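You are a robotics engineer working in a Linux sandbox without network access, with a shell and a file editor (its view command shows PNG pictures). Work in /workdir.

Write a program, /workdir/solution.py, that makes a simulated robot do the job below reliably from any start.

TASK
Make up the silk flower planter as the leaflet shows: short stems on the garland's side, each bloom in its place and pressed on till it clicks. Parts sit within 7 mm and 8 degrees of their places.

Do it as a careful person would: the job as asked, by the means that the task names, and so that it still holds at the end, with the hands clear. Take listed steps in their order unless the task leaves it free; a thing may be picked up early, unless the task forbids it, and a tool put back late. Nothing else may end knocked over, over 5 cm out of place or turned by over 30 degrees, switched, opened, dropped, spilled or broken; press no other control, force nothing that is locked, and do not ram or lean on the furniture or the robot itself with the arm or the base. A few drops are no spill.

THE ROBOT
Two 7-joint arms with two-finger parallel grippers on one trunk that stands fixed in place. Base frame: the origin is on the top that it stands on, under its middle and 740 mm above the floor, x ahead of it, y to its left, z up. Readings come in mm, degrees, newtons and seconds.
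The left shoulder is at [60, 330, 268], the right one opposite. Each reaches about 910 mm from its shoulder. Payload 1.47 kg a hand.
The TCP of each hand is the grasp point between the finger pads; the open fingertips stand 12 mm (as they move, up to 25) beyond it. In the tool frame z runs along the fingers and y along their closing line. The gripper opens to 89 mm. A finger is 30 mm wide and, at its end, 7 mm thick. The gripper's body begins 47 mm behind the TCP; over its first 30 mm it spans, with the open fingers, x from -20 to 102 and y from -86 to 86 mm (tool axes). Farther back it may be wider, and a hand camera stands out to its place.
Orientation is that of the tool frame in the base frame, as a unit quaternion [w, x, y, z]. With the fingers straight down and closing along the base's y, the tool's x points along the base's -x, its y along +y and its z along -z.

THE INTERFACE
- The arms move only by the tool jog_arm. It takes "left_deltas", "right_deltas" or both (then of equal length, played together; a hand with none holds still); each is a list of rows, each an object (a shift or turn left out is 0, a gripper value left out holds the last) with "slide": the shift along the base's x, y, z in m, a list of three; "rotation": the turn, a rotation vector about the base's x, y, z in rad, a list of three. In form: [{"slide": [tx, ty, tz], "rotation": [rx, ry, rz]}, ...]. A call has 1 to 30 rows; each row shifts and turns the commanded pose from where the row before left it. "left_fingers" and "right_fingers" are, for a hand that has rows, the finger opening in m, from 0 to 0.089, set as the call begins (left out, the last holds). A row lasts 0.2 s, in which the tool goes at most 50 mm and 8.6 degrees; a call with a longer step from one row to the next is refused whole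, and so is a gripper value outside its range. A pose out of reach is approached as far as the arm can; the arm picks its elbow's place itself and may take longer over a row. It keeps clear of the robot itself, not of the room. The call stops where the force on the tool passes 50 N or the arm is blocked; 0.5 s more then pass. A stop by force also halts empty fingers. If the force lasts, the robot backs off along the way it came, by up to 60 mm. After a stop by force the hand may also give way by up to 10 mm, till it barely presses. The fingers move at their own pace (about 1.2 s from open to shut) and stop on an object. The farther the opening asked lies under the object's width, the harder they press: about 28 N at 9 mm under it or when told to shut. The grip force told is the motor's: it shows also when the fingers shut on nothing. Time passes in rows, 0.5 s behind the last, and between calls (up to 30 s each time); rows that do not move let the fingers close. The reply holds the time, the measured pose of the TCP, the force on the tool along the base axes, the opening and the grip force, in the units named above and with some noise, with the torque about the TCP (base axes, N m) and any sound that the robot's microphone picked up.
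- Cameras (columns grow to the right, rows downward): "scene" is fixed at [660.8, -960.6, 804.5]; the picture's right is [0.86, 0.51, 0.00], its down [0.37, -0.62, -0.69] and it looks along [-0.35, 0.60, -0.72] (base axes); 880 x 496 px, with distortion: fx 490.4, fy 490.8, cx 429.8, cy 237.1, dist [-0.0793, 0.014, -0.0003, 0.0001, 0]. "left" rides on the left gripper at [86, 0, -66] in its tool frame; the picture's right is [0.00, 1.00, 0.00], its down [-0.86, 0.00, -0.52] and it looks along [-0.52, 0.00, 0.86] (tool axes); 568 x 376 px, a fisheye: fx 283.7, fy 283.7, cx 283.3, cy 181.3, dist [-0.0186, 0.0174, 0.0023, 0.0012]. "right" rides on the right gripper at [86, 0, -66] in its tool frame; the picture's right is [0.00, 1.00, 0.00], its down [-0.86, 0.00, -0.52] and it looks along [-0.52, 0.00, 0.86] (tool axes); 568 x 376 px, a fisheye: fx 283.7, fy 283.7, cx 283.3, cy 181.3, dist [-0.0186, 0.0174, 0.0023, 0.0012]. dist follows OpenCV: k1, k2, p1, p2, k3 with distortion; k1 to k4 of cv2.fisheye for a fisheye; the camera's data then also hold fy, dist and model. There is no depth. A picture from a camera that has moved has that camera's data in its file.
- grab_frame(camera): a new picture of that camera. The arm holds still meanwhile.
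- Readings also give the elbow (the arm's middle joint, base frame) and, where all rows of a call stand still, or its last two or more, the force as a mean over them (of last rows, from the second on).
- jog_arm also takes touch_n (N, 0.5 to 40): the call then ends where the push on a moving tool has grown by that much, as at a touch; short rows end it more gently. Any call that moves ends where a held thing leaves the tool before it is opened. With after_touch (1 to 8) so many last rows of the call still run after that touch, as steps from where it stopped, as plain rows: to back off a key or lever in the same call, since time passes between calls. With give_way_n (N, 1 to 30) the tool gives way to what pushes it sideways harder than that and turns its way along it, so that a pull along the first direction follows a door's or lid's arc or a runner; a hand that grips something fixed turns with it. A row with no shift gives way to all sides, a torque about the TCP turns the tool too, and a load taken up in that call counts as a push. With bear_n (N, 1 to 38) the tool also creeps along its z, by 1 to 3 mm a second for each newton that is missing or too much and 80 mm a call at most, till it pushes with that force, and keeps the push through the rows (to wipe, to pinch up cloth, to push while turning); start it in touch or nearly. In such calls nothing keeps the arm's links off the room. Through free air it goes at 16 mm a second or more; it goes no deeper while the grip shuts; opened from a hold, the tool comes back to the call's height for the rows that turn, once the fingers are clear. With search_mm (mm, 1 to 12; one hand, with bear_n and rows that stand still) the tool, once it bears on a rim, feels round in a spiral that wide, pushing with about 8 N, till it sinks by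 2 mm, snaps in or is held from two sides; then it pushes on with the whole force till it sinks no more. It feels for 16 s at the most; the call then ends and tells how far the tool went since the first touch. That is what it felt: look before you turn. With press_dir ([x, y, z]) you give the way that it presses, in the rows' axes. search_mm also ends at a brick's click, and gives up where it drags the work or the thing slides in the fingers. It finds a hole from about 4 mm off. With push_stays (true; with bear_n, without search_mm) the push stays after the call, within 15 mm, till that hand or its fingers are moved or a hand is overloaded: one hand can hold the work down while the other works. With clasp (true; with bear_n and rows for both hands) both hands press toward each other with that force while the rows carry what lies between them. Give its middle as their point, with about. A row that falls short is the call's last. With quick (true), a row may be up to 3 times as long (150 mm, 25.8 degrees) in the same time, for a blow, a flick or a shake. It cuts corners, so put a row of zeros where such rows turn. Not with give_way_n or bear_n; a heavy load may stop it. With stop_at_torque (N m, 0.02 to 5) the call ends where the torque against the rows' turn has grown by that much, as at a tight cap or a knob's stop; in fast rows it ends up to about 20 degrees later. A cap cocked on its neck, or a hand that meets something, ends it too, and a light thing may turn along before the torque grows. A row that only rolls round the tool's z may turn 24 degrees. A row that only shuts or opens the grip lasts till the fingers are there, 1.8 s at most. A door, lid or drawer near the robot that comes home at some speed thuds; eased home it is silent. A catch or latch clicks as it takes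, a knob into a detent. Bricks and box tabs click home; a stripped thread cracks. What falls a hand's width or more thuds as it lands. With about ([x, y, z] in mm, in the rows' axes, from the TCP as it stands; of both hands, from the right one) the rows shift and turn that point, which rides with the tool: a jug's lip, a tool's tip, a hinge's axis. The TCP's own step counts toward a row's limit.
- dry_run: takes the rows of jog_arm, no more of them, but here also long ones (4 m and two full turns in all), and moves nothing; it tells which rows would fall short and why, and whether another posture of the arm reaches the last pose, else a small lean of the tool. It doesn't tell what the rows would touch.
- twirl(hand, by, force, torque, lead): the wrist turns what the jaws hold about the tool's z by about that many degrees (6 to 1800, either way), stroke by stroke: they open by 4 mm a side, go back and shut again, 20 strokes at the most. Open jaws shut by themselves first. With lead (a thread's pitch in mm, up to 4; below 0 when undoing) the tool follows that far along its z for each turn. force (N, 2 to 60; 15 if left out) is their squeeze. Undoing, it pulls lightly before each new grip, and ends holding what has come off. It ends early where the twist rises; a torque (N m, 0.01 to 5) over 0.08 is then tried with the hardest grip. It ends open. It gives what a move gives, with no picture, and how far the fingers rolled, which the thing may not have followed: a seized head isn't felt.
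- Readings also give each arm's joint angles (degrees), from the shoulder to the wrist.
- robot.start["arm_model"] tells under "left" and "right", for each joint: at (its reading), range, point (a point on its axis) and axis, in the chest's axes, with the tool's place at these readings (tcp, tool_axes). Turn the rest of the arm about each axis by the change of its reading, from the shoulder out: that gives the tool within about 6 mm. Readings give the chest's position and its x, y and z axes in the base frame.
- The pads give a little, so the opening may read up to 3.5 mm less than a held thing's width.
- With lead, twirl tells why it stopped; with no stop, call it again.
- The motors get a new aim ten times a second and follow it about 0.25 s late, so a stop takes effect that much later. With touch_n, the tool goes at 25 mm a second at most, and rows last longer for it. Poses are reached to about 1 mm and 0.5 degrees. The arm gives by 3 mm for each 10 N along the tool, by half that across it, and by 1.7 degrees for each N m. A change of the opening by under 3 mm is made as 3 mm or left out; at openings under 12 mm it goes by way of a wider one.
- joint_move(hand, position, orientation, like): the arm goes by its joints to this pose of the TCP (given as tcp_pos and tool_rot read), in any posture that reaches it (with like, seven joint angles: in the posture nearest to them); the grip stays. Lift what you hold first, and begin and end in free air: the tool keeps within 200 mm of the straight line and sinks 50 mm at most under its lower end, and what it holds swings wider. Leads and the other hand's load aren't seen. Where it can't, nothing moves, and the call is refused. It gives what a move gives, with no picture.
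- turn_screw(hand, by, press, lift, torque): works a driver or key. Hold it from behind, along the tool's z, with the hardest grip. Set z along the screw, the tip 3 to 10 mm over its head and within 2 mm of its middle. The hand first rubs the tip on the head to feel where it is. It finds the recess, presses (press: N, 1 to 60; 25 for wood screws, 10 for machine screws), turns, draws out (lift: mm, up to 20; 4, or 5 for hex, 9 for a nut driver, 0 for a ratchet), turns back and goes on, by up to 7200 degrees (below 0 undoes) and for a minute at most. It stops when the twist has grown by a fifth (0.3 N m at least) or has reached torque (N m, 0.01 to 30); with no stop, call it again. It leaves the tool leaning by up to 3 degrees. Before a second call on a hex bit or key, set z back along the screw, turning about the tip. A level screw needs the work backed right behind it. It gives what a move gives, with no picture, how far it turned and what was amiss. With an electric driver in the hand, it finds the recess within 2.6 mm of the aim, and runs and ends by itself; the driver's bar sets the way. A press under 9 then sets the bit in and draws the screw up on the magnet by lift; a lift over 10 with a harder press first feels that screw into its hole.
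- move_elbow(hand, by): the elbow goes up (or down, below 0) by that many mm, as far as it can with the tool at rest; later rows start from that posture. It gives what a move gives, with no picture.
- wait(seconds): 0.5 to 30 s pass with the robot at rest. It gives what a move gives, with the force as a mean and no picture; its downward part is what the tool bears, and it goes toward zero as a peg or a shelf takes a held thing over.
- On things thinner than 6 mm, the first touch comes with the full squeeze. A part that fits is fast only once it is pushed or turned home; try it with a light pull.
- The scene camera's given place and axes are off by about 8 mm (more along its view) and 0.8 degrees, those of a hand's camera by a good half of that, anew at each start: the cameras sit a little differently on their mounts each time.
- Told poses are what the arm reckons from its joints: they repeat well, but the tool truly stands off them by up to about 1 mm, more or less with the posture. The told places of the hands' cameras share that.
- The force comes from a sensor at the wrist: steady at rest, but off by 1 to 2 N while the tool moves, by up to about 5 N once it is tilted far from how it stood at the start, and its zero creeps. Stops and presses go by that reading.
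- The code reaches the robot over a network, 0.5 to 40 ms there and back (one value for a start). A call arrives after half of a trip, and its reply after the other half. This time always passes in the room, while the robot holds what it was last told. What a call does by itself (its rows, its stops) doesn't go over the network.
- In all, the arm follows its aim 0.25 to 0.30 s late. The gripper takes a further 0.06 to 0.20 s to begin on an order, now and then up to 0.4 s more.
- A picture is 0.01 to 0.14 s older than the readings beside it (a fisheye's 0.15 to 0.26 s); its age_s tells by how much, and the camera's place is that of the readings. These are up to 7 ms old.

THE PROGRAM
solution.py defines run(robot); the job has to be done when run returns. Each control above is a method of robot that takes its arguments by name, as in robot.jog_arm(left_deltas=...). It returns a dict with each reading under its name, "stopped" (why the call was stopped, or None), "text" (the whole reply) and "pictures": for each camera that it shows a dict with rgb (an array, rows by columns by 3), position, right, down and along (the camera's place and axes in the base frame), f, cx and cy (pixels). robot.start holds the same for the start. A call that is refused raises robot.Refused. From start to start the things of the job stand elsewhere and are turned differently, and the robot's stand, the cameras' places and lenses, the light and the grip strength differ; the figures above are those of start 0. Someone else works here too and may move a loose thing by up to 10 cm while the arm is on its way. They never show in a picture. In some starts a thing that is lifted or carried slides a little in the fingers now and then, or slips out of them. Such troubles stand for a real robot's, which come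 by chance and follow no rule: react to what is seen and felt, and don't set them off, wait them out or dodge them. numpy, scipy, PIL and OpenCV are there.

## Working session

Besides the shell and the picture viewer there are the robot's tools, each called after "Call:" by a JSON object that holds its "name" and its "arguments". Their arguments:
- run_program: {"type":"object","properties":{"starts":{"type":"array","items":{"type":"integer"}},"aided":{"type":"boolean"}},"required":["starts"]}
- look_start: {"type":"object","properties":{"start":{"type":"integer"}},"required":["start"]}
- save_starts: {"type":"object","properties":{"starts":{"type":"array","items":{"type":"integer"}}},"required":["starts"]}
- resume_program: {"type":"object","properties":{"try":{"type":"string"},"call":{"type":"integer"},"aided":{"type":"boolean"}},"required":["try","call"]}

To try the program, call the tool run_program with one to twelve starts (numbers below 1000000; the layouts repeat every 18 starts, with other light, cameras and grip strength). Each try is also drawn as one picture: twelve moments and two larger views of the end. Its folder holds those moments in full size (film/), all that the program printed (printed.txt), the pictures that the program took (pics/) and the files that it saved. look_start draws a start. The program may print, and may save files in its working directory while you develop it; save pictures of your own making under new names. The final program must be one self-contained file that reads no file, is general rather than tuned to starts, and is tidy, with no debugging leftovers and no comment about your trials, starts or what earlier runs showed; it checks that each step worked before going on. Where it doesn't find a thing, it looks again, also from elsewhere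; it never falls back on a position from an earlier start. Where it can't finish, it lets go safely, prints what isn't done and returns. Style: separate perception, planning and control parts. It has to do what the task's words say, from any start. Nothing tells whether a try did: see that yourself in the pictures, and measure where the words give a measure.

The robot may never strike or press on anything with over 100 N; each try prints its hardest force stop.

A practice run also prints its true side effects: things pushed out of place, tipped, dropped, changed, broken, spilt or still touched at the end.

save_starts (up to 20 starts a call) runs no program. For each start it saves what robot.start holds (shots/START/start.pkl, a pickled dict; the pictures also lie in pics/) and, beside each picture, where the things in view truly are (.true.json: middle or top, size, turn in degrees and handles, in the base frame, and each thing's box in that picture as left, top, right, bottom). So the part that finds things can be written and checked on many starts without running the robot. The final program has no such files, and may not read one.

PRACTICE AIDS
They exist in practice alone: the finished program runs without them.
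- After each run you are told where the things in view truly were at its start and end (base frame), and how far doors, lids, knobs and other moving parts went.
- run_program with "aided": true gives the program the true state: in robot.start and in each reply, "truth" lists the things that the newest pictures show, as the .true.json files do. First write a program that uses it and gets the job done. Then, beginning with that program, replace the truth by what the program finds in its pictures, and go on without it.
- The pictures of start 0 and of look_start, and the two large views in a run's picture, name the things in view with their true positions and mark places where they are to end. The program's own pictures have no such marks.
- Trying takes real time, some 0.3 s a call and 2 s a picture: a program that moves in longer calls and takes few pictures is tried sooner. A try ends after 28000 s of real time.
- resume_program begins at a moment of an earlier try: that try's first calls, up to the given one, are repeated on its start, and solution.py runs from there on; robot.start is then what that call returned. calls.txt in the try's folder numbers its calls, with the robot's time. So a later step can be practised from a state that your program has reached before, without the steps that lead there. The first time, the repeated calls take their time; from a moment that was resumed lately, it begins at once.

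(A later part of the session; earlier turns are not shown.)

```bash
cd /workdir; cat src/f_scene.py src/k_kin.py src/l_body.py src/m_world.py
```

```text
@dataclass
class Scene:
    """What is known of the things on the table. Mounted parts are kept by (hole, kind), in the holder's frame.

    A hole is unchecked from when a stem is brought to it till it has been looked at closely."""
    table: Table
    fixtures: list
    crates: dict = field(default_factory=dict)
    loose: list = field(default_factory=list)
    mounted: dict = field(default_factory=dict)
    unchecked: set = field(default_factory=set)
    views: list = field(default_factory=list)
    garland_known: bool = False

    @property
    def holder(self):
        return self.crates["holder"]

    @property
    def seated(self):
        return "holder" in self.crates and self.holder.seated

    def things(self):
        return [*self.crates.values(), *self.loose, *(self.standing(*key) for key in self.mounted)]

    def room(self, without=()):
        """The solids that stand on the table, and the wall."""
        things = [thing for thing in self.things() if thing not in without]
        return [self.table.wall()] + [solid for thing in things for solid in thing.solids()]

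    def walls(self, without=None):
        return [wall for crate in self.crates.values() if crate is not without for wall in crate.walls()]

    def bloom_boxes(self, half):
        return [Box(Pose(part.middle), [-half] * 3, [half] * 3) for part in self.things() if part.kind in BLOOMS]

    def ground(self, point):
        """The height of the top under a point."""
        boxes = [crate.box for kind, crate in self.crates.items() if kind in ("block", "board", "holder")]
        tops = [box.bounds[1][2] for box in boxes if box.distance(np.array([*point[:2], box.pose.p[2]])) < 0]
        return max(tops, default=0.0)

    def standing(self, hole, kind):
        return self.mounted[hole, kind].placed(self.holder.pose)

    def place(self, hole, kind):
        """Where a part belongs."""
        if kind == "holder":
            return Crate(kind, self.crates["planter"].pose.shifted(PLANTER_FLOOR * UP), seated=True)
        if kind in STEM_LENGTH:
            return Part(kind, self.holder.pose.out(HOLES[hole] - HOLE_DEPTH * UP), UP)
        return Part(kind, self.standing(hole, stem_for(hole)).tip - (PIN + 1) * UP, UP)

    def open_steps(self):
        """For each of the leaflet's steps that isn't done, the parts still wanted, by hole."""
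        steps = [{hole: kind for hole, kind in step.items()
                  if not ((hole, kind) in self.mounted or kind == "holder" and self.seated)}
                 for step in STEPS]
        return [step for step in steps if step]

    def wanted(self):
        return Counter(kind for step in self.open_steps() for kind in step.values() if kind != "holder")

    def unseen(self, held=()):
        """The kinds of things that should be on the table, unless they are held, and have not been found."""
        wanted = Counter(["holder", "planter", "leaflet", "block", "board"]) + self.wanted()
        return list((wanted - Counter(thing.kind for thing in [*self.crates.values(), *self.loose, *held])).elements())

    def add(self, thing):
        if isinstance(thing, Crate):
            self.crates[thing.kind] = thing
        else:
            self.loose.append(thing)

    def remove(self, thing):
        if isinstance(thing, Crate):
            del self.crates[thing.kind]
        else:
            self.loose.remove(thing)

    def mount(self, hole, part):
        self.mounted[hole, part.kind] = part.placed(self.holder.pose.inverse())

    def take_stock(self, views):
        """Find everything afresh in pictures of the whole table."""
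        self.views = views
        self._find_crates(views)
        for hole in self.unchecked:
            self.mount(hole, self.place(hole, stem_for(hole)))
        for hole, kind in list(self.mounted):
            part = self.standing(hole, kind)
            if (presence(part, views, self.walls()) < -0.2
                    or hole in self.unchecked and stem_at(part, views, self.walls())[1] < 0.25):
                del self.mounted[hole, kind]
        standing = [solid for key in self.mounted for solid in self.standing(*key).solids()]
        hull = Hull(views, self.table, self.crates.values(), self.fixtures + standing)
        self.loose = []
        for part in find_stems(hull) + [bloom for kind in BLOOMS for bloom in find_blooms(hull, kind)]:
            ground = self.ground(part.middle)
            if not part.is_stem and part.middle[2] - ground < BLOOM_WAIST - 4:
                part, _ = study_bloom(part, views, self.walls(), ground)
            if sum(part.kind == known.kind for known in self.loose) < self.wanted()[part.kind]:
                self.loose.append(part)

    def _find_crates(self, views):
        """A crate that is too much hidden to be found is kept where it was, as long as its colour shows there."""
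        former = self.crates
        if self.garland_known:
            self._follow_planter(views)
        else:
            holder = find_holder(views, self.table, PLANTER_FLOOR if self.seated else 0.0)
            self.crates = {"holder": holder} if holder else {}
        for kind in ("leaflet", "planter", "block", "board"):
            walls = [known.box for known in self.crates.values()]
            if kind == "planter" and self.seated:
                crate = planter_round(self.holder)
            else:
                crate = find_crate(kind, views, self.table, walls)
            if kind in former and (crate is None or norm(crate.middle - former[kind].middle) > 150):
                crate = former[kind] if presence(former[kind], views, walls) > 0 else crate
            if crate:
                self.crates[kind] = fit_rim(crate, views) if kind == "planter" else crate

    def _follow_planter(self, views):
        """Keep the seated holder where it is known to be, unless the views show it elsewhere."""
        holder, count = fit_holes(self.holder, views)
        if count < 8:
            holder = find_crate("holder", views, self.table, floor=PLANTER_FLOOR, least=0.6) or self.holder
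            holder = self.holder.placed(self.holder.motion_to(fit_holes(holder, views, reach=14)[0]))
        distance, angle = holder.pose.gap(self.holder.pose)
        self.crates = {"holder": holder if distance > 6 or angle > 3 else self.holder}

    def confirm(self, views, near, reach=260.0):
        """Make sure that the things near a point are still where they were seen."""
        for thing in self.things():
            if norm(thing.middle - near) < reach and thing.kind != "leaflet":
                if presence(thing, views, self.walls(thing)) < (0 if isinstance(thing, Crate) else -0.3):
                    raise Trouble(f"{name(thing)} is no longer where it was seen")

    def restudy(self, thing, views):
        """Place a loose thing anew by close pictures."""
        walls = self.walls(thing)
        if thing.kind == "holder" and thing.lean < 3:
            seen, count = fit_holes(thing, views, reach=12, doubt=(10, 10, 3, 1, 1, 5))
            sure = count >= 3
        elif thing.kind == "holder":
            seen, share = study_holder(thing, views, walls)
            sure = share > 0.25
        elif thing.is_stem:
            seen, share, _ = best_stem(thing.middle, thing.axis, views, walls, [thing.kind])
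            sure = share > 0.3
        else:
            seen, share = study_bloom(thing, views, walls, self.ground(thing.middle))
            sure = share > 0.3
        if not sure:
            raise Trouble(f"{name(thing)} is not made out from close by")
        self.remove(thing)
        self.add(seen)
        return seen

    def restudy_holder(self, views):
        """Place the seated holder anew by its empty holes."""
        holder, count = fit_holes(self.holder, views, reach=9, doubt=(3, 3, 1, 0.05, 0.05, 1))
        if not count:
            raise Trouble("the holder's holes are not where they were seen")
        self.crates["holder"] = holder

    def restudy_stem(self, hole, views):
        """Place a mounted stem anew; it may lean a little in its hole."""
        stem = self.standing(hole, stem_for(hole))
        walls, pivot = self.walls() + self.bloom_boxes(17), Pose(stem.at(HOLE_DEPTH))
        stem, share = fit(stem, views, walls, (2, 2, 1.5, 1, 1, 1e-3), pivot, reaches=(6, 3, 2))
        if share < 0.25:
            raise Trouble(f"the stem in hole {hole} is not where it was seen")
        self.mount(hole, stem)

    def check_hole(self, hole, views):
        """Count the stem in a hole as mounted if close pictures show it at the bottom, and else as loose."""
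        place = self.place(hole, stem_for(hole))
        stem, share = stem_at(place, views, self.walls())
        self.unchecked.remove(hole)
        del self.mounted[hole, place.kind]
        if share < 0.35:
            raise Trouble(f"no stem is seen standing in hole {hole}")
        if abs(stem.tip[2] - place.tip[2]) < 5:
            self.mount(hole, stem)
        else:
            self.add(stem)

    def turn_to_garland(self, views):
        """Set the holder's -y on the garland's side, if the views tell which that is."""
        planter = Crate("planter", self.holder.placed(self.holder.motion_to(self.crates["planter"])).pose)
        side = garland_side(planter, views, self.walls(self.crates["planter"]) + self.bloom_boxes(24))
        self.garland_known = abs(side) >= 1
        if side >= 1:
            self.crates["holder"] = replace(self.holder, pose=self.holder.frames()[1])


def stem_for(hole):
    return "long" if hole % 2 else "short"


def name(thing):
    return f"the {thing.kind}" + (" stem" if thing.kind in STEM_LENGTH else " bloom" if thing.kind in BLOOMS else "")


# ======================================================================================
# Planning
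# ======================================================================================

class Kinematics:
    """One arm's joints. All methods work on many postures at once (rows of seven degrees)."""

    def __init__(self, model, chest):
        self.low, self.high = np.array(model["range"], float).T
        frame = Pose(chest)
        self.points, self.axes = [], []
        for point, axis, at in zip(model["point"], model["axis"], model["at"]):
            self.points.append(frame.out(point))
            self.axes.append(frame.R @ unit(axis))
            frame = frame * Pose().turned(turn(axis, -at), np.array(point))
        self.points, self.axes = np.array(self.points), np.array(self.axes)
        tool_axes = Rotation.from_matrix(np.array(model["tool_axes"]).T).as_matrix()
        self.tool = frame * Pose(model["tcp"], tool_axes)
        self.shoulder = self.points[0]
        self._cross = np.array([np.cross(np.eye(3), a) for a in self.axes])

    def links(self, q):
        """Turn and shift of the foot and the seven links from the posture with all joints at 0."""
        q = np.radians(np.atleast_2d(q))
        R = np.empty((len(q), 8, 3, 3))
        t = np.zeros((len(q), 8, 3))
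        R[:, 0] = np.eye(3)
        sin, versine = np.sin(q)[..., None, None], 1 - np.cos(q)[..., None, None]
        joint = np.eye(3) + sin * self._cross + versine * (self._cross @ self._cross)
        for i in range(7):
            R[:, i + 1] = R[:, i] @ joint[:, i]
            t[:, i + 1] = t[:, i] + (R[:, i] - R[:, i + 1]) @ self.points[i]
        return R, t

    def tool_poses(self, R, t):
        return t[:, 7] + R[:, 7] @ self.tool.p, R[:, 7] @ self.tool.R

    def pose(self, q):
        p, R = self.tool_poses(*self.links(q))
        return Pose(p[0], R[0])

    def solve(self, p, R, seeds, steps=30, centring=0.0):
        """Postures near the seeds that put the tool at places p with axes R, and which of them do."""
        q = np.array(seeds, float)
        lever = 250.0
        middle, half = (self.low + self.high) / 2, (self.high - self.low) / 2
        for step in range(steps + 1):
            link_R, link_t = self.links(q)
            tool_p, tool_R = self.tool_poses(link_R, link_t)
            spin = Rotation.from_matrix(R @ tool_R.transpose(0, 2, 1)).as_rotvec()
            error = np.concatenate([(p - tool_p) / lever, spin], 1)
            size = norm(error)
            if step == steps or (not centring and size.max() < 2e-4):
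                break
            axes = np.einsum("nkij,kj->nki", link_R[:, :7], self.axes)
            points = np.einsum("nkij,kj->nki", link_R[:, :7], self.points) + link_t[:, :7]
            Jt = np.concatenate([np.cross(axes, tool_p[:, None] - points) / lever, axes], 2)
            J = Jt.transpose(0, 2, 1)
            pull = -centring * ((q - middle) / half) ** 3 * (step < steps - 6)
            damping = (1e-5 + 0.05 * np.minimum(size, 1) ** 2)[:, None, None] * np.eye(6)
            wanted = error[..., None] - J @ pull[..., None]
            move = (Jt @ np.linalg.solve(J @ Jt + damping, wanted))[..., 0] + pull
            move *= np.minimum(1, 0.6 / np.maximum(np.abs(move).max(1, keepdims=True), 1e-9))
            q = np.clip(q + np.degrees(move), self.low, self.high)
        return q, size < 2e-3


def mirrored(spheres, signs):
    return np.vstack([spheres, spheres * [*signs, 1]])


# The right arm's foot and first six links, from the shoulder, with all joints at 0. The left is its mirror image.
LINK_SPHERES = [
    beads((0, 0, -250, 52), (0, 0, -130, 50)),
    beads((0, 0, -90, 50), (0, 0, 0, 52)),
    beads((0, 82, 0, 54), (0, 78, 85, 48), (0, 0, 110, 50), (0, 0, 170, 47)),
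    beads((0, 0, 205, 47), (52, 0, 293, 52)),
    beads((52, -82, 293, 52), (-20, -75, 355, 46), (-25, 0, 385, 46), (-25, 0, 440, 44)),
    beads((-25, 0, 470, 43), (-25, -50, 530, 38), (-25, -58, 635, 42)),
    beads((-25, 12, 635, 44), (-101, 0, 630, 44), (-101, 0, 700, 41)),
]
BACK_OF_HAND = np.vstack([
    beads((0, 0, -175, 40), (0, 0, -150, 39)),
    mirrored(beads((0, 16, -125, 37), (2, 22, -95, 31), (4, 28, -70, 26)), (1, -1, 1)),
    beads((4, -40, -59, 13), (4, 40, -59, 13), spacing=1.6),
    mirrored(beads((-10, -40, -56, 11), (-10, 40, -56, 11), spacing=1.3) - [4, 0, 0, 0], (-1, 1, 1)) + [4, 0, 0, 0],
    mirrored(beads((-45, 7, -110, 17), (-45, 7, -92, 17), spacing=1.2), (1, -1, 1)),
    beads((42, 0, -118, 9), (76, 0, -94, 9), spacing=1.6),
    [(91, 0, -81, 20), (0, -44, -166, 12), (0, 44, -166, 12)],
])
FINGER_HALF_WIDTH = 15.5


def fingertip(opening):
    """How far the fingertips stand beyond the TCP."""
    return np.sqrt(55.0 ** 2 - (opening / 2 - 9) ** 2) - 30


def hand_spheres(opening):
    """The gripper at this opening as spheres in the tool frame."""
    y, tip = opening / 2, fingertip(opening)
    pad = [(x, y + 3.3, tip - z, 3.5) for x in np.linspace(-12.3, 12.3, 5) for z in np.linspace(3.3, 36, 6)]
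    crank = np.interp(opening, (0, 44, 89), (44, 62, 78)), np.interp(opening, (0, 8, 44, 89), (-43, -45, -51, -70))
    finger = np.vstack([
        pad,
        [(x, y + thick, tip - 0.3, 0.3)
         for x in (0.3 - FINGER_HALF_WIDTH, FINGER_HALF_WIDTH - 0.3) for thick in (0.3, 6.2)],
        beads((0, y + 6, tip - 15, 8), (0, y + 6, tip - 36, 8), spacing=1.3),
        mirrored(beads((7, y + 11, tip - 45, 8), (7, 20, -75, 8), spacing=2.0)[:3], (-1, 1, 1)),
        beads((0, y + 19, tip - 53, 8), (0, *crank, 8), (0, 46, crank[1] - 14, 8), spacing=9),
        [(0, (y + 19 + crank[0]) / 2, (tip - 53 + crank[1]) / 2, 8)],
    ])
    return np.vstack([BACK_OF_HAND, mirrored(finger, (1, -1, 1))])


class Unexplored:
    """All that might stand on the table before it has been looked at. Nothing tall stands at the arms' feet."""

    def __init__(self, table, feet):
        self.column = Box(table.frame, (*table.low - 40, -2000), (*table.high + 40, 2000))
        self.feet = level(feet)
        self.bounds = np.array([-2000, -2000, 0]), np.array([2000, 2000, 275])

    def distance(self, points):
        top = np.interp(cdist(level(points), self.feet).min(1), (170, 260), (150, 275))
        return np.maximum(points[:, 2] - top, self.column.distance(points))


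TABLE_TOP = Box(Pose(), (-2000, -2000, -300), (2000, 2000, 0))
CAMERA_POLE = [Turned((-12, 0, 0), UP, [(0, 52), (105, 52), (150, 30), (640, 30), (650, 100), (950, 100)]),
               Box(Pose(), (-115, -28, 85), (48, 28, 115))]
POLE_SPHERES = np.vstack([beads((-12, 0, 10, 62), (-12, 0, 100, 58)), beads((-12, 0, 140, 36), (-12, 0, 650, 36)),
                          beads((-100, 0, 100, 32), (25, 0, 100, 32))])
# No arm reaches round the back of the pole.
DIVIDE = Box(Pose(), (-1000, -1, 0), (-12, 1, 1300))
# The cameras don't look this high, and a shelf may hang there.
OVERHEAD = Box(Pose(), (-2000, -2000, 1030), (2000, 2000, 2000))
# Where the controller lets no gripper go: round the arms' feet and the foot of the camera's pole.
KEEP_OUT = [Balls(np.vstack([beads((77, y, 53, 73), (77, y, 74, 73)),
                             beads((55, y, 56, 73), (55, y, 200, 73), spacing=0.4)]))
            for y in (-330, 330)] + [Balls(np.array([(-12, 0, 35, 68)]))]
GRIPPER_RIM = np.flatnonzero(np.abs(hand_spheres(0)[:, 3] - 4) > 3)


def carried(spheres, R, t):
    """Centres of these spheres for each of many turns and shifts."""
    return spheres[:, :3] @ R.transpose(0, 2, 1) + t[:, None]


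class Arm(Kinematics):
    """An arm's joints together with its shape. It doesn't lean far back, nor straighten its elbow or wrist."""
    LEAST = (-180, -72, -180, 33, -180, 6, -180)

    def __init__(self, hand, model, chest):
        super().__init__(model, chest)
        side = 1 if hand == "right" else -1
        self.hand, self.low = hand, np.maximum(self.low, self.LEAST)
        self.shape = [spheres * [1, side, 1, 1] + [*self.shoulder, 0] for spheres in LINK_SPHERES]
        self.link_of = np.concatenate([[k] * len(spheres) for k, spheres in enumerate(self.shape)])
        self.link_radii = np.concatenate([spheres[:, 3] for spheres in self.shape])
        self.flange = np.array([[*(level(self.shoulder) + 45 * heading(yaw)), 28] for yaw in range(0, 360, 30)])

    def link_centres(self, R, t):
        return np.concatenate([carried(spheres, R[:, k], t[:, k]) for k, spheres in enumerate(self.shape)], 1)

    def solids(self, q, tool_spheres, berth=0.0):
        """The arm at rest as an obstacle, from its foot out; beyond the shoulder it is thicker by the berth."""
        centres = self.link_centres(*self.links(q))[0]
        links = np.column_stack([centres, self.link_radii + berth * np.minimum(self.link_of / 2, 1)])
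        tool = placed_spheres(tool_spheres, self.pose(q)) + [0, 0, 0, berth]
        return [Balls(links[self.link_of < 2]), Balls(links[(self.link_of >= 2) & (self.link_of < 5)]),
                Balls(links[self.link_of >= 5]), Balls(tool)]


class Space:
    """Where one arm may go, with its gripper and load as given, among the solids of the room and of the other arm."""
    LINK_GAP, ROBOT_GAP, SELF_GAP, JOINT_GAP = 22.0, 22.0, 6.0, 7.0

    def __init__(self, arm, tool_spheres, room, other_arm):
        self.arm, self.tool_spheres, self.room = arm, tool_spheres, room
        self.shunned = [*CAMERA_POLE, DIVIDE, OVERHEAD, *other_arm]
        self.low, self.high = arm.low + self.JOINT_GAP, arm.high - self.JOINT_GAP

    def _but(self, **changes):
        space = copy.copy(self)
        vars(space).update(changes)
        return space

    def among(self, room):
        return self._but(room=room)

    def opened(self, opening):
        return self._but(tool_spheres=hand_spheres(opening))

    def including(self, q):
        """With the joints' ranges widened to take in this posture, so that the arm can leave it."""
        return self._but(low=np.minimum(self.low, q - 1), high=np.maximum(self.high, q + 1))

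    def tool_gap(self, p, R):
        """The gap between the room and the gripper with its load, for many poses."""
        return clearance(self.room, carried(self.tool_spheres, R, p), self.tool_spheres[:, 3]).min(1)

    def arm_slack(self, q):
        """What is left of the safety gaps that concern the links and the robot itself."""
        arm = self.arm
        R, t = arm.links(q)
        p, tool_R = arm.tool_poses(R, t)
        links, radii = arm.link_centres(R, t), arm.link_radii
        moving = arm.link_of >= 2
        coarse = self.tool_spheres[(self.tool_spheres[:, 3] > 7.5) | (np.arange(len(self.tool_spheres)) % 4 == 0)]
        tool, rim = carried(coarse, tool_R, p), self.tool_spheres[GRIPPER_RIM]
        slack = [clearance(self.room, links[:, moving], radii[moving]).min(1) - self.LINK_GAP,
                 clearance(self.shunned, links[:, moving], radii[moving]).min(1) - self.ROBOT_GAP,
                 clearance(self.shunned, tool, coarse[:, 3]).min(1) - self.ROBOT_GAP + 10,
                 clearance(KEEP_OUT, carried(rim, tool_R, p), rim[:, 3]).min(1) - 4,
                 3 * np.minimum(q - self.low, self.high - q).min(1)]
        for near, far, far_radii, gap in (
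                (arm.link_of <= 3, tool, coarse[:, 3], self.ROBOT_GAP),
                (arm.link_of == 4, tool, coarse[:, 3], self.SELF_GAP),
                (arm.link_of == 5, tool[:, coarse[:, 2] > -140], coarse[coarse[:, 2] > -140, 3], self.SELF_GAP),
                (arm.link_of <= 2, links[:, arm.link_of >= 5], radii[arm.link_of >= 5], self.SELF_GAP + 8),
                (arm.link_of <= 1, links[:, arm.link_of == 4], radii[arm.link_of == 4], self.SELF_GAP + 8)):
            a = links[:, near]
            square = (a * a).sum(-1)[:, :, None] + (far * far).sum(-1)[:, None] - 2 * a @ far.transpose(0, 2, 1)
            slack.append((np.sqrt(np.maximum(square, 0)) - radii[near, None] - far_radii).min((1, 2)) - gap)
        return np.min(slack, 0)

    def slack(self, q, gap):
        """Above 0 where the postures are free, with this gap round the gripper."""
        q = np.atleast_2d(q)
        return np.minimum(self.arm_slack(q), self.tool_gap(*self.arm.tool_poses(*self.arm.links(q))) - gap)
```

```bash
cd /workdir; cat src/n_route.py src/o_look.py src/r_rig.py
```

```text
JOINT_WEIGHT = np.array([1.0, 1.0, 0.8, 0.8, 0.55, 0.55, 0.3])
TRAVEL_GAP = 22.0


def effort(a, b):
    return norm((a - b) * JOINT_WEIGHT)


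def strain(q):
    """How far postures are from an easy one: elbow up, joints well inside their ranges and out of line."""
    q = np.atleast_2d(q)
    return (0.5 * np.abs(q[:, 2]) + 0.25 * np.abs(q[:, 4]) + np.maximum(np.abs(q[:, 1]) - 65, 0)
            + 1.5 * np.maximum(np.abs(q[:, [0, 2, 4, 6]]) - 145, 0).sum(1)
            + 2.0 * np.maximum(55 - q[:, 3], 0) + 1.5 * np.maximum(np.abs(q[:, 5] - 90) - 60, 0))


def seed_postures(arm, p, count):
    """Rough postures from which to solve for each of the places p; count for each."""
    p = np.repeat(p, count, 0)
    way = np.degrees(np.arctan2(*(p - arm.shoulder)[:, [1, 0]].T)) * arm.axes[0][2]
    seeds = RANDOM.normal([0, 0, 0, 110, 0, 70, 0], [30, 25, 35, 20, 60, 45, 100], (len(p), 7))
    seeds[:, 0] += way
    return np.clip(seeds, arm.low + 10, arm.high - 10)


def postures(space, poses, count=10, near=None):
    """Free postures for the poses, as (index of the pose, joints, slack)."""
    p, R = np.array([pose.p for pose in poses]), np.array([pose.R for pose in poses])
    seeds = seed_postures(space.arm, p, count)
    if near is not None:
        seeds[::count] = near
    index = np.repeat(np.arange(len(poses)), count)
    q, solved = space.arm.solve(p[index], R[index], seeds, steps=24, centring=0.25)
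    index, q = index[solved], q[solved]
    slack = space.arm_slack(q) if len(q) else np.zeros(0)
    return index[slack > 0], q[slack > 0], slack[slack > 0]


def follow(space, q, poses):
    """The postures that straight moves through the poses lead to from q, or None where they are not free."""
    here, path = space.arm.pose(q), [q]
    for pose in poses:
        distance, angle = here.gap(pose)
        for share in np.linspace(0, 1, int(max(distance / 30, angle / 10)) + 2)[1:]:
            step = here.toward(pose, share)
            q, solved = space.arm.solve(step.p, step.R, path[-1][None], steps=8)
            if not solved[0] or np.abs(q[0] - path[-1]).max() > 28:
                return None
            path.append(q[0])
        here = pose
    path = np.array(path)
    return path if space.arm_slack(path).min() > min(-4, space.arm_slack(path[:1])[0] - 2) else None


def route(space, start, goal):
    """Postures to pass, each in a straight line of the joints, from start to goal; None if none is found."""
    space, ends = space.including(start), np.array([start, goal])
    lack = np.maximum(1.0 - space.slack(ends, TRAVEL_GAP), 0)
    if lack[1] > TRAVEL_GAP + 6:
        return None

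    def free(a, b):
        """The share of the way from a to b that is free. Near the ends, the gaps may be as small as there."""
        q = np.linspace(a, b, int(effort(a, b) / 1.2) + 2)
        pardon = np.max([lack[k] * np.clip(1.15 - effort(q, ends[k]) / 25, 0, 1) for k in (0, 1)], 0)
        for first in range(0, len(q), 24):
            hits = np.flatnonzero(space.slack(q[first:first + 24], TRAVEL_GAP) + pardon[first:first + 24] < 0)
            if len(hits):
                return max(first + hits[0] - 2, 0) / (len(q) - 1)
        return 1.0

    if free(start, goal) == 1:
        return [goal]
    trees = [[(start, None)], [(goal, None)]]
    for tree in trees:
        pose = space.arm.pose(tree[0][0])
        for rise in (60, 130, 220):
            q, solved = space.arm.solve(pose.p + rise * UP, pose.R, tree[-1][0][None])
            if solved[0] and free(tree[-1][0], q[0]) == 1:
                tree.append((q[0], tree[-1]))

    def grow(tree, target):
        parent = min(tree, key=lambda node: effort(node[0], target))
        share = free(parent[0], target)
        if share == 1 or share * effort(parent[0], target) > 4:
            tree.append((parent[0] + share * (target - parent[0]), parent))
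            return tree[-1], share == 1
        return None, False

    def trail(node):
        return [] if node is None else trail(node[1]) + [node[0]]

    for attempt in range(400):
        side = attempt % 2
        if attempt < 2:
            node = trees[side][-1]
        else:
            blend = start + RANDOM.random() * (goal - start)
            spread = min(20 + attempt / 3, 70) / JOINT_WEIGHT ** 0.7
            node, _ = grow(trees[side], np.clip(RANDOM.normal(blend, spread), space.low, space.high))
        if node is None:
            continue
        other, joined = grow(trees[1 - side], node[0])
        if joined:
            a, b = (node, other) if side == 0 else (other, node)
            return shortened(trail(a) + trail(b)[::-1][1:], free)[1:]
    return None


def shortened(path, free):
    for _ in range(2):
        kept = [path[0]]
        at = 0
        while at < len(path) - 1:
            at = next((k for k in range(len(path) - 1, at + 1, -1) if free(path[at], path[k]) == 1), at + 1)
            kept.append(path[at])
        for k in range(1, len(kept) - 1):
            for share in (0.6, 0.3):
                nearer = kept[k] + share * ((kept[k - 1] + kept[k + 1]) / 2 - kept[k])
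                if free(kept[k - 1], nearer) == 1 and free(nearer, kept[k + 1]) == 1:
                    kept[k] = nearer
                    break
        path = kept
    return path


HAND_EYE = Pose((86, 0, -66), axes_from((-0.517, 0, 0.856), (0, 1, 0)))


def looking(target, distance, slant, yaw, aim=(0.0, 0.0)):
    """The tool pose whose camera looks at the target toward this yaw, slanted from straight down.

    The target then shows so many degrees to the right of the picture's middle, and so many away from the fingers."""
    along = heading(yaw) * np.sin(np.radians(slant)) - UP * np.cos(np.radians(slant))
    sight = Pose(target - distance * along, axes_from(along, heading(yaw + 90)))
    return sight * Pose(R=turn((1, 0, 0), aim[1]) @ turn((0, 1, 0), aim[0])).inverse() * HAND_EYE.inverse()


def viewpoints(target, distance, slant, yaw, side, taken, room, line):
    """Tool poses for a close picture from one side (-1, 0 or 1) of a yaw, and what each costs.

    They keep away from lines of sight through bulky things in the room, and from the views already taken:
    round the line, if the target runs along one."""
    poses, costs, across = [], [], np.eye(3) - np.outer(line, line)
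    swings = (0, -15, 15, -35, 35, -60, 60, -100, 100, 180)
    for swing, steeper, farther in itertools.product(swings, (0, 14, -12, 30), (0, 45, 100)):
        pose = looking(target, distance + farther, slant - steeper, yaw + 32 * side + swing, (-12 * side, 9))
        eye = (pose * HAND_EYE).p
        apart = min((angle_between(*([eye, view.pose.p] - target) @ across) for view in taken), default=90)
        if slant - steeper >= 0 and apart > 14:
            poses.append(pose)
            costs.append(0.7 * abs(swing) + abs(steeper) + 0.35 * farther + 4 * max(28 - apart, 0))
    ways = unit([(pose * HAND_EYE).p - target for pose in poses])
    sights = target + ways[:, None] * np.arange(38, distance, 12)[:, None]
    bulky = [solid for solid in room
             if not isinstance(solid, Turned) or solid.outline[:, 1].max() > 10 and not isinstance(solid, Foliage)]
    return poses, costs + 7 * np.clip(12 - clearance(bulky, sights, 0.0).min(1), 0, 12)


def best_posture(space, here, poses, costs):
    """The easiest free posture for one of the poses, as (index, joints); None if there is none."""
    gaps = space.tool_gap(np.array([pose.p for pose in poses]), np.array([pose.R for pose in poses]))
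    free = [k for k in np.argsort(costs, kind="stable") if gaps[k] > TRAVEL_GAP]
    for first in range(0, len(free), 24):
        batch = np.array(free[first:first + 24])
        index, q, slack = postures(space, [poses[k] for k in batch], max(8, 96 // len(batch)), here)
        if len(q):
            best = np.argmin(costs[batch[index]] + strain(q) + 0.3 * effort(q, here) - np.minimum(slack, 15))
            return batch[index[best]], q[best]
    return None


def parking(space, here, work):
    """A posture close by in which the arm is drawn back from the work, a solid.

    The upper arm leans back by 45 degrees at most; beyond that the controller may swing the arm round."""
    roll = np.clip(here[6], -150, 150)
    q = RANDOM.uniform([here[0] - 130, -45, 0, 50, 0, 25, roll], [here[0] + 130, 10, 0, 130, 0, 100, roll], (400, 7))
    q = q[space.slack(q, TRAVEL_GAP) > 15]
    R, t = space.arm.links(q)
    p, tool_R = space.arm.tool_poses(R, t)
    centres = np.concatenate([space.arm.link_centres(R, t), carried(space.tool_spheres[::12], tool_R, p)], 1)
    intrusion = np.maximum(150 - work.distance(centres), 0).mean(1)
    ranked = q[np.argsort(intrusion + 0.15 * effort(q, here) + 0.3 * strain(q))]
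    if not len(ranked):
        raise Trouble(f"the {space.arm.hand} arm finds no place to wait")
    direct = (goal for goal in ranked[:60] if space.slack(np.linspace(here, goal, 40)[8:], TRAVEL_GAP).min() > 0)
    return next(direct, ranked[0])


def spots_to_survey(view, table, shoulders):
    """The spots within the arms' reach at which the fixed camera does not show bare table."""
    spots = table.points(35.0).reshape(-1, 3)
    reach = cdist(spots, level(shoulders)).min(1)
    spots = spots[(reach < 800) & (reach > 70) & (spots[:, 0] > -40) & (table.wall().distance(spots) > 70)]
    bare = cv2.erode((view.classes == TABLE).astype(np.uint8), np.ones((21, 21)))
    return spots[view.read(bare, view.pixels(spots)) == 0]


class Coverage:
    """Which spots have been seen steeply from how many places, and where a camera would add most."""

    def __init__(self, spots, height):
        self.spots, self.eyes, self.counts, self.wanted = spots, [], np.zeros(len(spots)), 4
        corner = level(RANDOM.uniform(0, 130, 3))
        eyes = corner + np.unique(np.round(level(spots - corner) / 130), axis=0) * 130 + height * UP
        self.poses = [looking(eye, 0, 18, yaw) for eye in eyes for yaw in range(0, 360, 45)]

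    def _seen(self, view, eye):
        return view.read(~view.hidden, view.pixels(self.spots, eye)) & (angle_between(eye.p - self.spots, UP) < 50)

    def add(self, view):
        self.counts += self._seen(view, view.pose)
        self.eyes.append(view.pose.p)

    def viewpoints(self, sample):
        """The tool poses for pictures worth taking, and their costs; the sample is any picture of that hand."""
        lack = np.maximum(self.wanted - self.counts, 0)
        eyes = [pose * HAND_EYE for pose in self.poses]
        gains = np.array([(cdist([eye.p], self.eyes).min() > 120) * lack[self._seen(sample, eye)].sum()
                          for eye in eyes])
        useful = np.flatnonzero(gains > 18)
        return [self.poses[k] for k in useful], -200 * gains[useful] / max(gains.max(), 1)


# ======================================================================================
# Control
# ======================================================================================

WIDE_OPEN = 88.0
WIDTHS = {"holder": (53.5, 65), "long": (3.5, 11), "short": (3.5, 11), **dict.fromkeys(BLOOMS, (34.5, 49))}


def other(hand):
    return HANDS[1 - HANDS.index(hand)]


class Rig:
    """The robot's readings, cameras and plain moves."""

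    def __init__(self, robot):
        self.robot, self.state = robot, robot.start
        self.arms = {hand: Arm(hand, self.state["arm_model"][hand], self.state["chest position"]) for hand in HANDS}
        self.shoulders = [arm.shoulder for arm in self.arms.values()]
        self.cameras = {name: Camera() for name in ("scene", *HANDS)}
        self.loads = dict.fromkeys(HANDS)

    def joints(self, hand):
        return np.array(self.state[hand + "_joint angles"], float)

    def pose(self, hand):
        axes = Rotation.from_quat(np.roll(self.state[hand + "_tool_rot"], -1)).as_matrix()
        return Pose(self.state[hand + "_tcp_pos"], axes)

    def opening(self, hand):
        return float(np.clip(self.state[hand + "_grip_width"], 0, 89))

    def force(self, hand):
        return np.array(self.state[hand + "_force"], float)

    def heard(self, sound):
        return any(sound in line for line in self.state["text"].splitlines() if "heard" in line)

    def grips(self, hand, kind):
        """Whether the fingers press on something as wide as a thing of this kind."""
        low, high = WIDTHS[kind]
        return low < self.opening(hand) < high and self.state[hand + "_grip_force"] > 5

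    def held(self):
        """The loads by hand, as they now lie in the room."""
        return {hand: load.placed(self.pose(hand)) for hand, load in self.loads.items() if load}

    def tool_spheres(self, hand):
        load = self.loads[hand]
        return np.vstack([hand_spheres(self.opening(hand))] + ([load.spheres()] if load else []))

    def solids(self, hand, berth=35.0):
        return self.arms[hand].solids(self.joints(hand), self.tool_spheres(hand), berth)

    def space(self, hand, room, tool_spheres=None):
        tool_spheres = self.tool_spheres(hand) if tool_spheres is None else tool_spheres
        return Space(self.arms[hand], tool_spheres, room, self.solids(other(hand)))

    def photo(self, camera):
        self.state = self.robot.wait(seconds=0.5)
        picture = self.robot.grab_frame(camera=camera)["pictures"][camera]
        spheres, grippers = [POLE_SPHERES], {}
        for hand in HANDS:
            *links, _ = self.solids(hand, berth=0)
            grippers[hand] = placed_spheres(hand_spheres(self.opening(hand)), self.pose(hand)) + [0, 0, 0, 1]
            spheres += [np.column_stack([balls.centres, balls.radii + 6]) for balls in links]
            spheres += [grippers[hand], self.arms[hand].flange]
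            if self.loads[hand]:
                spheres.append(placed_spheres(self.loads[hand].spheres(), self.pose(hand)) + [0, 0, 0, 2])
        tool = self.pose(camera) if camera in HANDS else None
        return View(picture, self.cameras[camera], np.vstack(spheres), tool, grippers.get(camera))

    def travel(self, space, goal):
        """Go by the joints to a posture, round whatever is in the way."""
        hand = space.arm.hand
        for _ in range(4):
            path = route(space, self.joints(hand), goal)
            if path is None:
                break
            if all(self._swing(space.arm, corner, corner is path[-1]) for corner in path):
                return
        raise NoWay(f"the {hand} arm finds no free way")

    def _swing(self, arm, goal, last):
        """One straight line of the joints, in steps that the arm accepts. False if it takes a posture of its own."""
        start = self.joints(arm.hand)
        stops = list(np.linspace(goal, start, int(effort(start, goal) / 55) + 2)[:-1])
        while stops:
            q = stops[-1]
            if not self._joint_move(arm, q):
                if effort(start, q) > 8:
                    stops.append((start + q) / 2)
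                    continue
                self.glide(arm.hand, arm.pose(q), leeway=16.0)
            start = stops.pop()
            planned, taken = arm.link_centres(*arm.links([q, self.joints(arm.hand)]))[:, arm.link_of >= 3]
            if norm(planned - taken).max() > 60 and (stops or not last):
                return False
        return True

    def _joint_move(self, arm, q):
        pose = arm.pose(q)
        try:
            self.state = self.robot.joint_move(
                hand=arm.hand, position=pose.p.tolist(), like=q.tolist(),
                orientation=np.roll(Rotation.from_matrix(pose.R).as_quat(), 1).tolist())
        except self.robot.Refused:
            return False
        if self.state["stopped"]:
            raise Trouble(f"the {arm.hand} arm was stopped on its way: {self.state['stopped']}")
        return True

    def jog(self, hand, rows, **options):
        self.state = self.robot.jog_arm(**{hand + "_deltas": rows}, **options)
        return self.state["stopped"]

    def feel(self, hand, goal, touch, creep=0.0):
        """Go in a straight line, slowly over the last mm, till something pushes back. Returns the way that is left."""
        start = self.pose(hand)
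        distance, angle = start.gap(goal)
        slow = np.linspace(min(creep, distance), 0, int(min(creep, distance) / 1.5) + 2 if creep else 1)
        brisk = np.linspace(distance, slow[0], int(max((distance - slow[0]) / 20, angle / 6)) + 2)
        shares = -np.diff(np.concatenate([brisk, slow[1:]])) / max(distance, 1e-6)
        turns = np.where(np.arange(len(shares)) < len(brisk) - 1, 1 / (len(brisk) - 1), 0)
        spin = Rotation.from_matrix(goal.R @ start.R.T).as_rotvec()
        rows = [{"slide": (share * (goal.p - start.p) / 1000).tolist(), "rotation": (part * spin).tolist()}
                for share, part in zip(shares, turns)]
        stopped = self.jog(hand, rows, touch_n=touch)
        if stopped and "as was asked" not in stopped:
            raise Trouble(f"the {hand} arm was stopped: {stopped}")
        return (goal.p - self.pose(hand).p) @ unit(goal.p - start.p)

    def glide(self, hand, goal, touch=8.0, leeway=4.0):
        """Go in a straight line through what should be free air."""
        for _ in range(2):
            self.feel(hand, goal, touch)
            distance, angle = self.pose(hand).gap(goal)
            if self.state["stopped"] or distance < 2.5 and angle < 2:
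                break
        if distance > leeway or angle > 0.75 * leeway:
            trouble = Trouble if self.state["stopped"] else NoWay
            raise trouble(f"the {hand} hand came to a stop {distance:.0f} mm from its aim")

    def shift(self, hand, by):
        """A plain short move, which may press on something."""
        stopped = self.jog(hand, [{"slide": (np.asarray(by) / 1000).tolist()}])
        if stopped:
            raise Trouble(f"the {hand} arm was stopped: {stopped}")

    def fingers(self, hand, opening):
        self.jog(hand, [{"slide": [0, 0, 0]}], **{hand + "_fingers": opening / 1000})
        return self.opening(hand)
```

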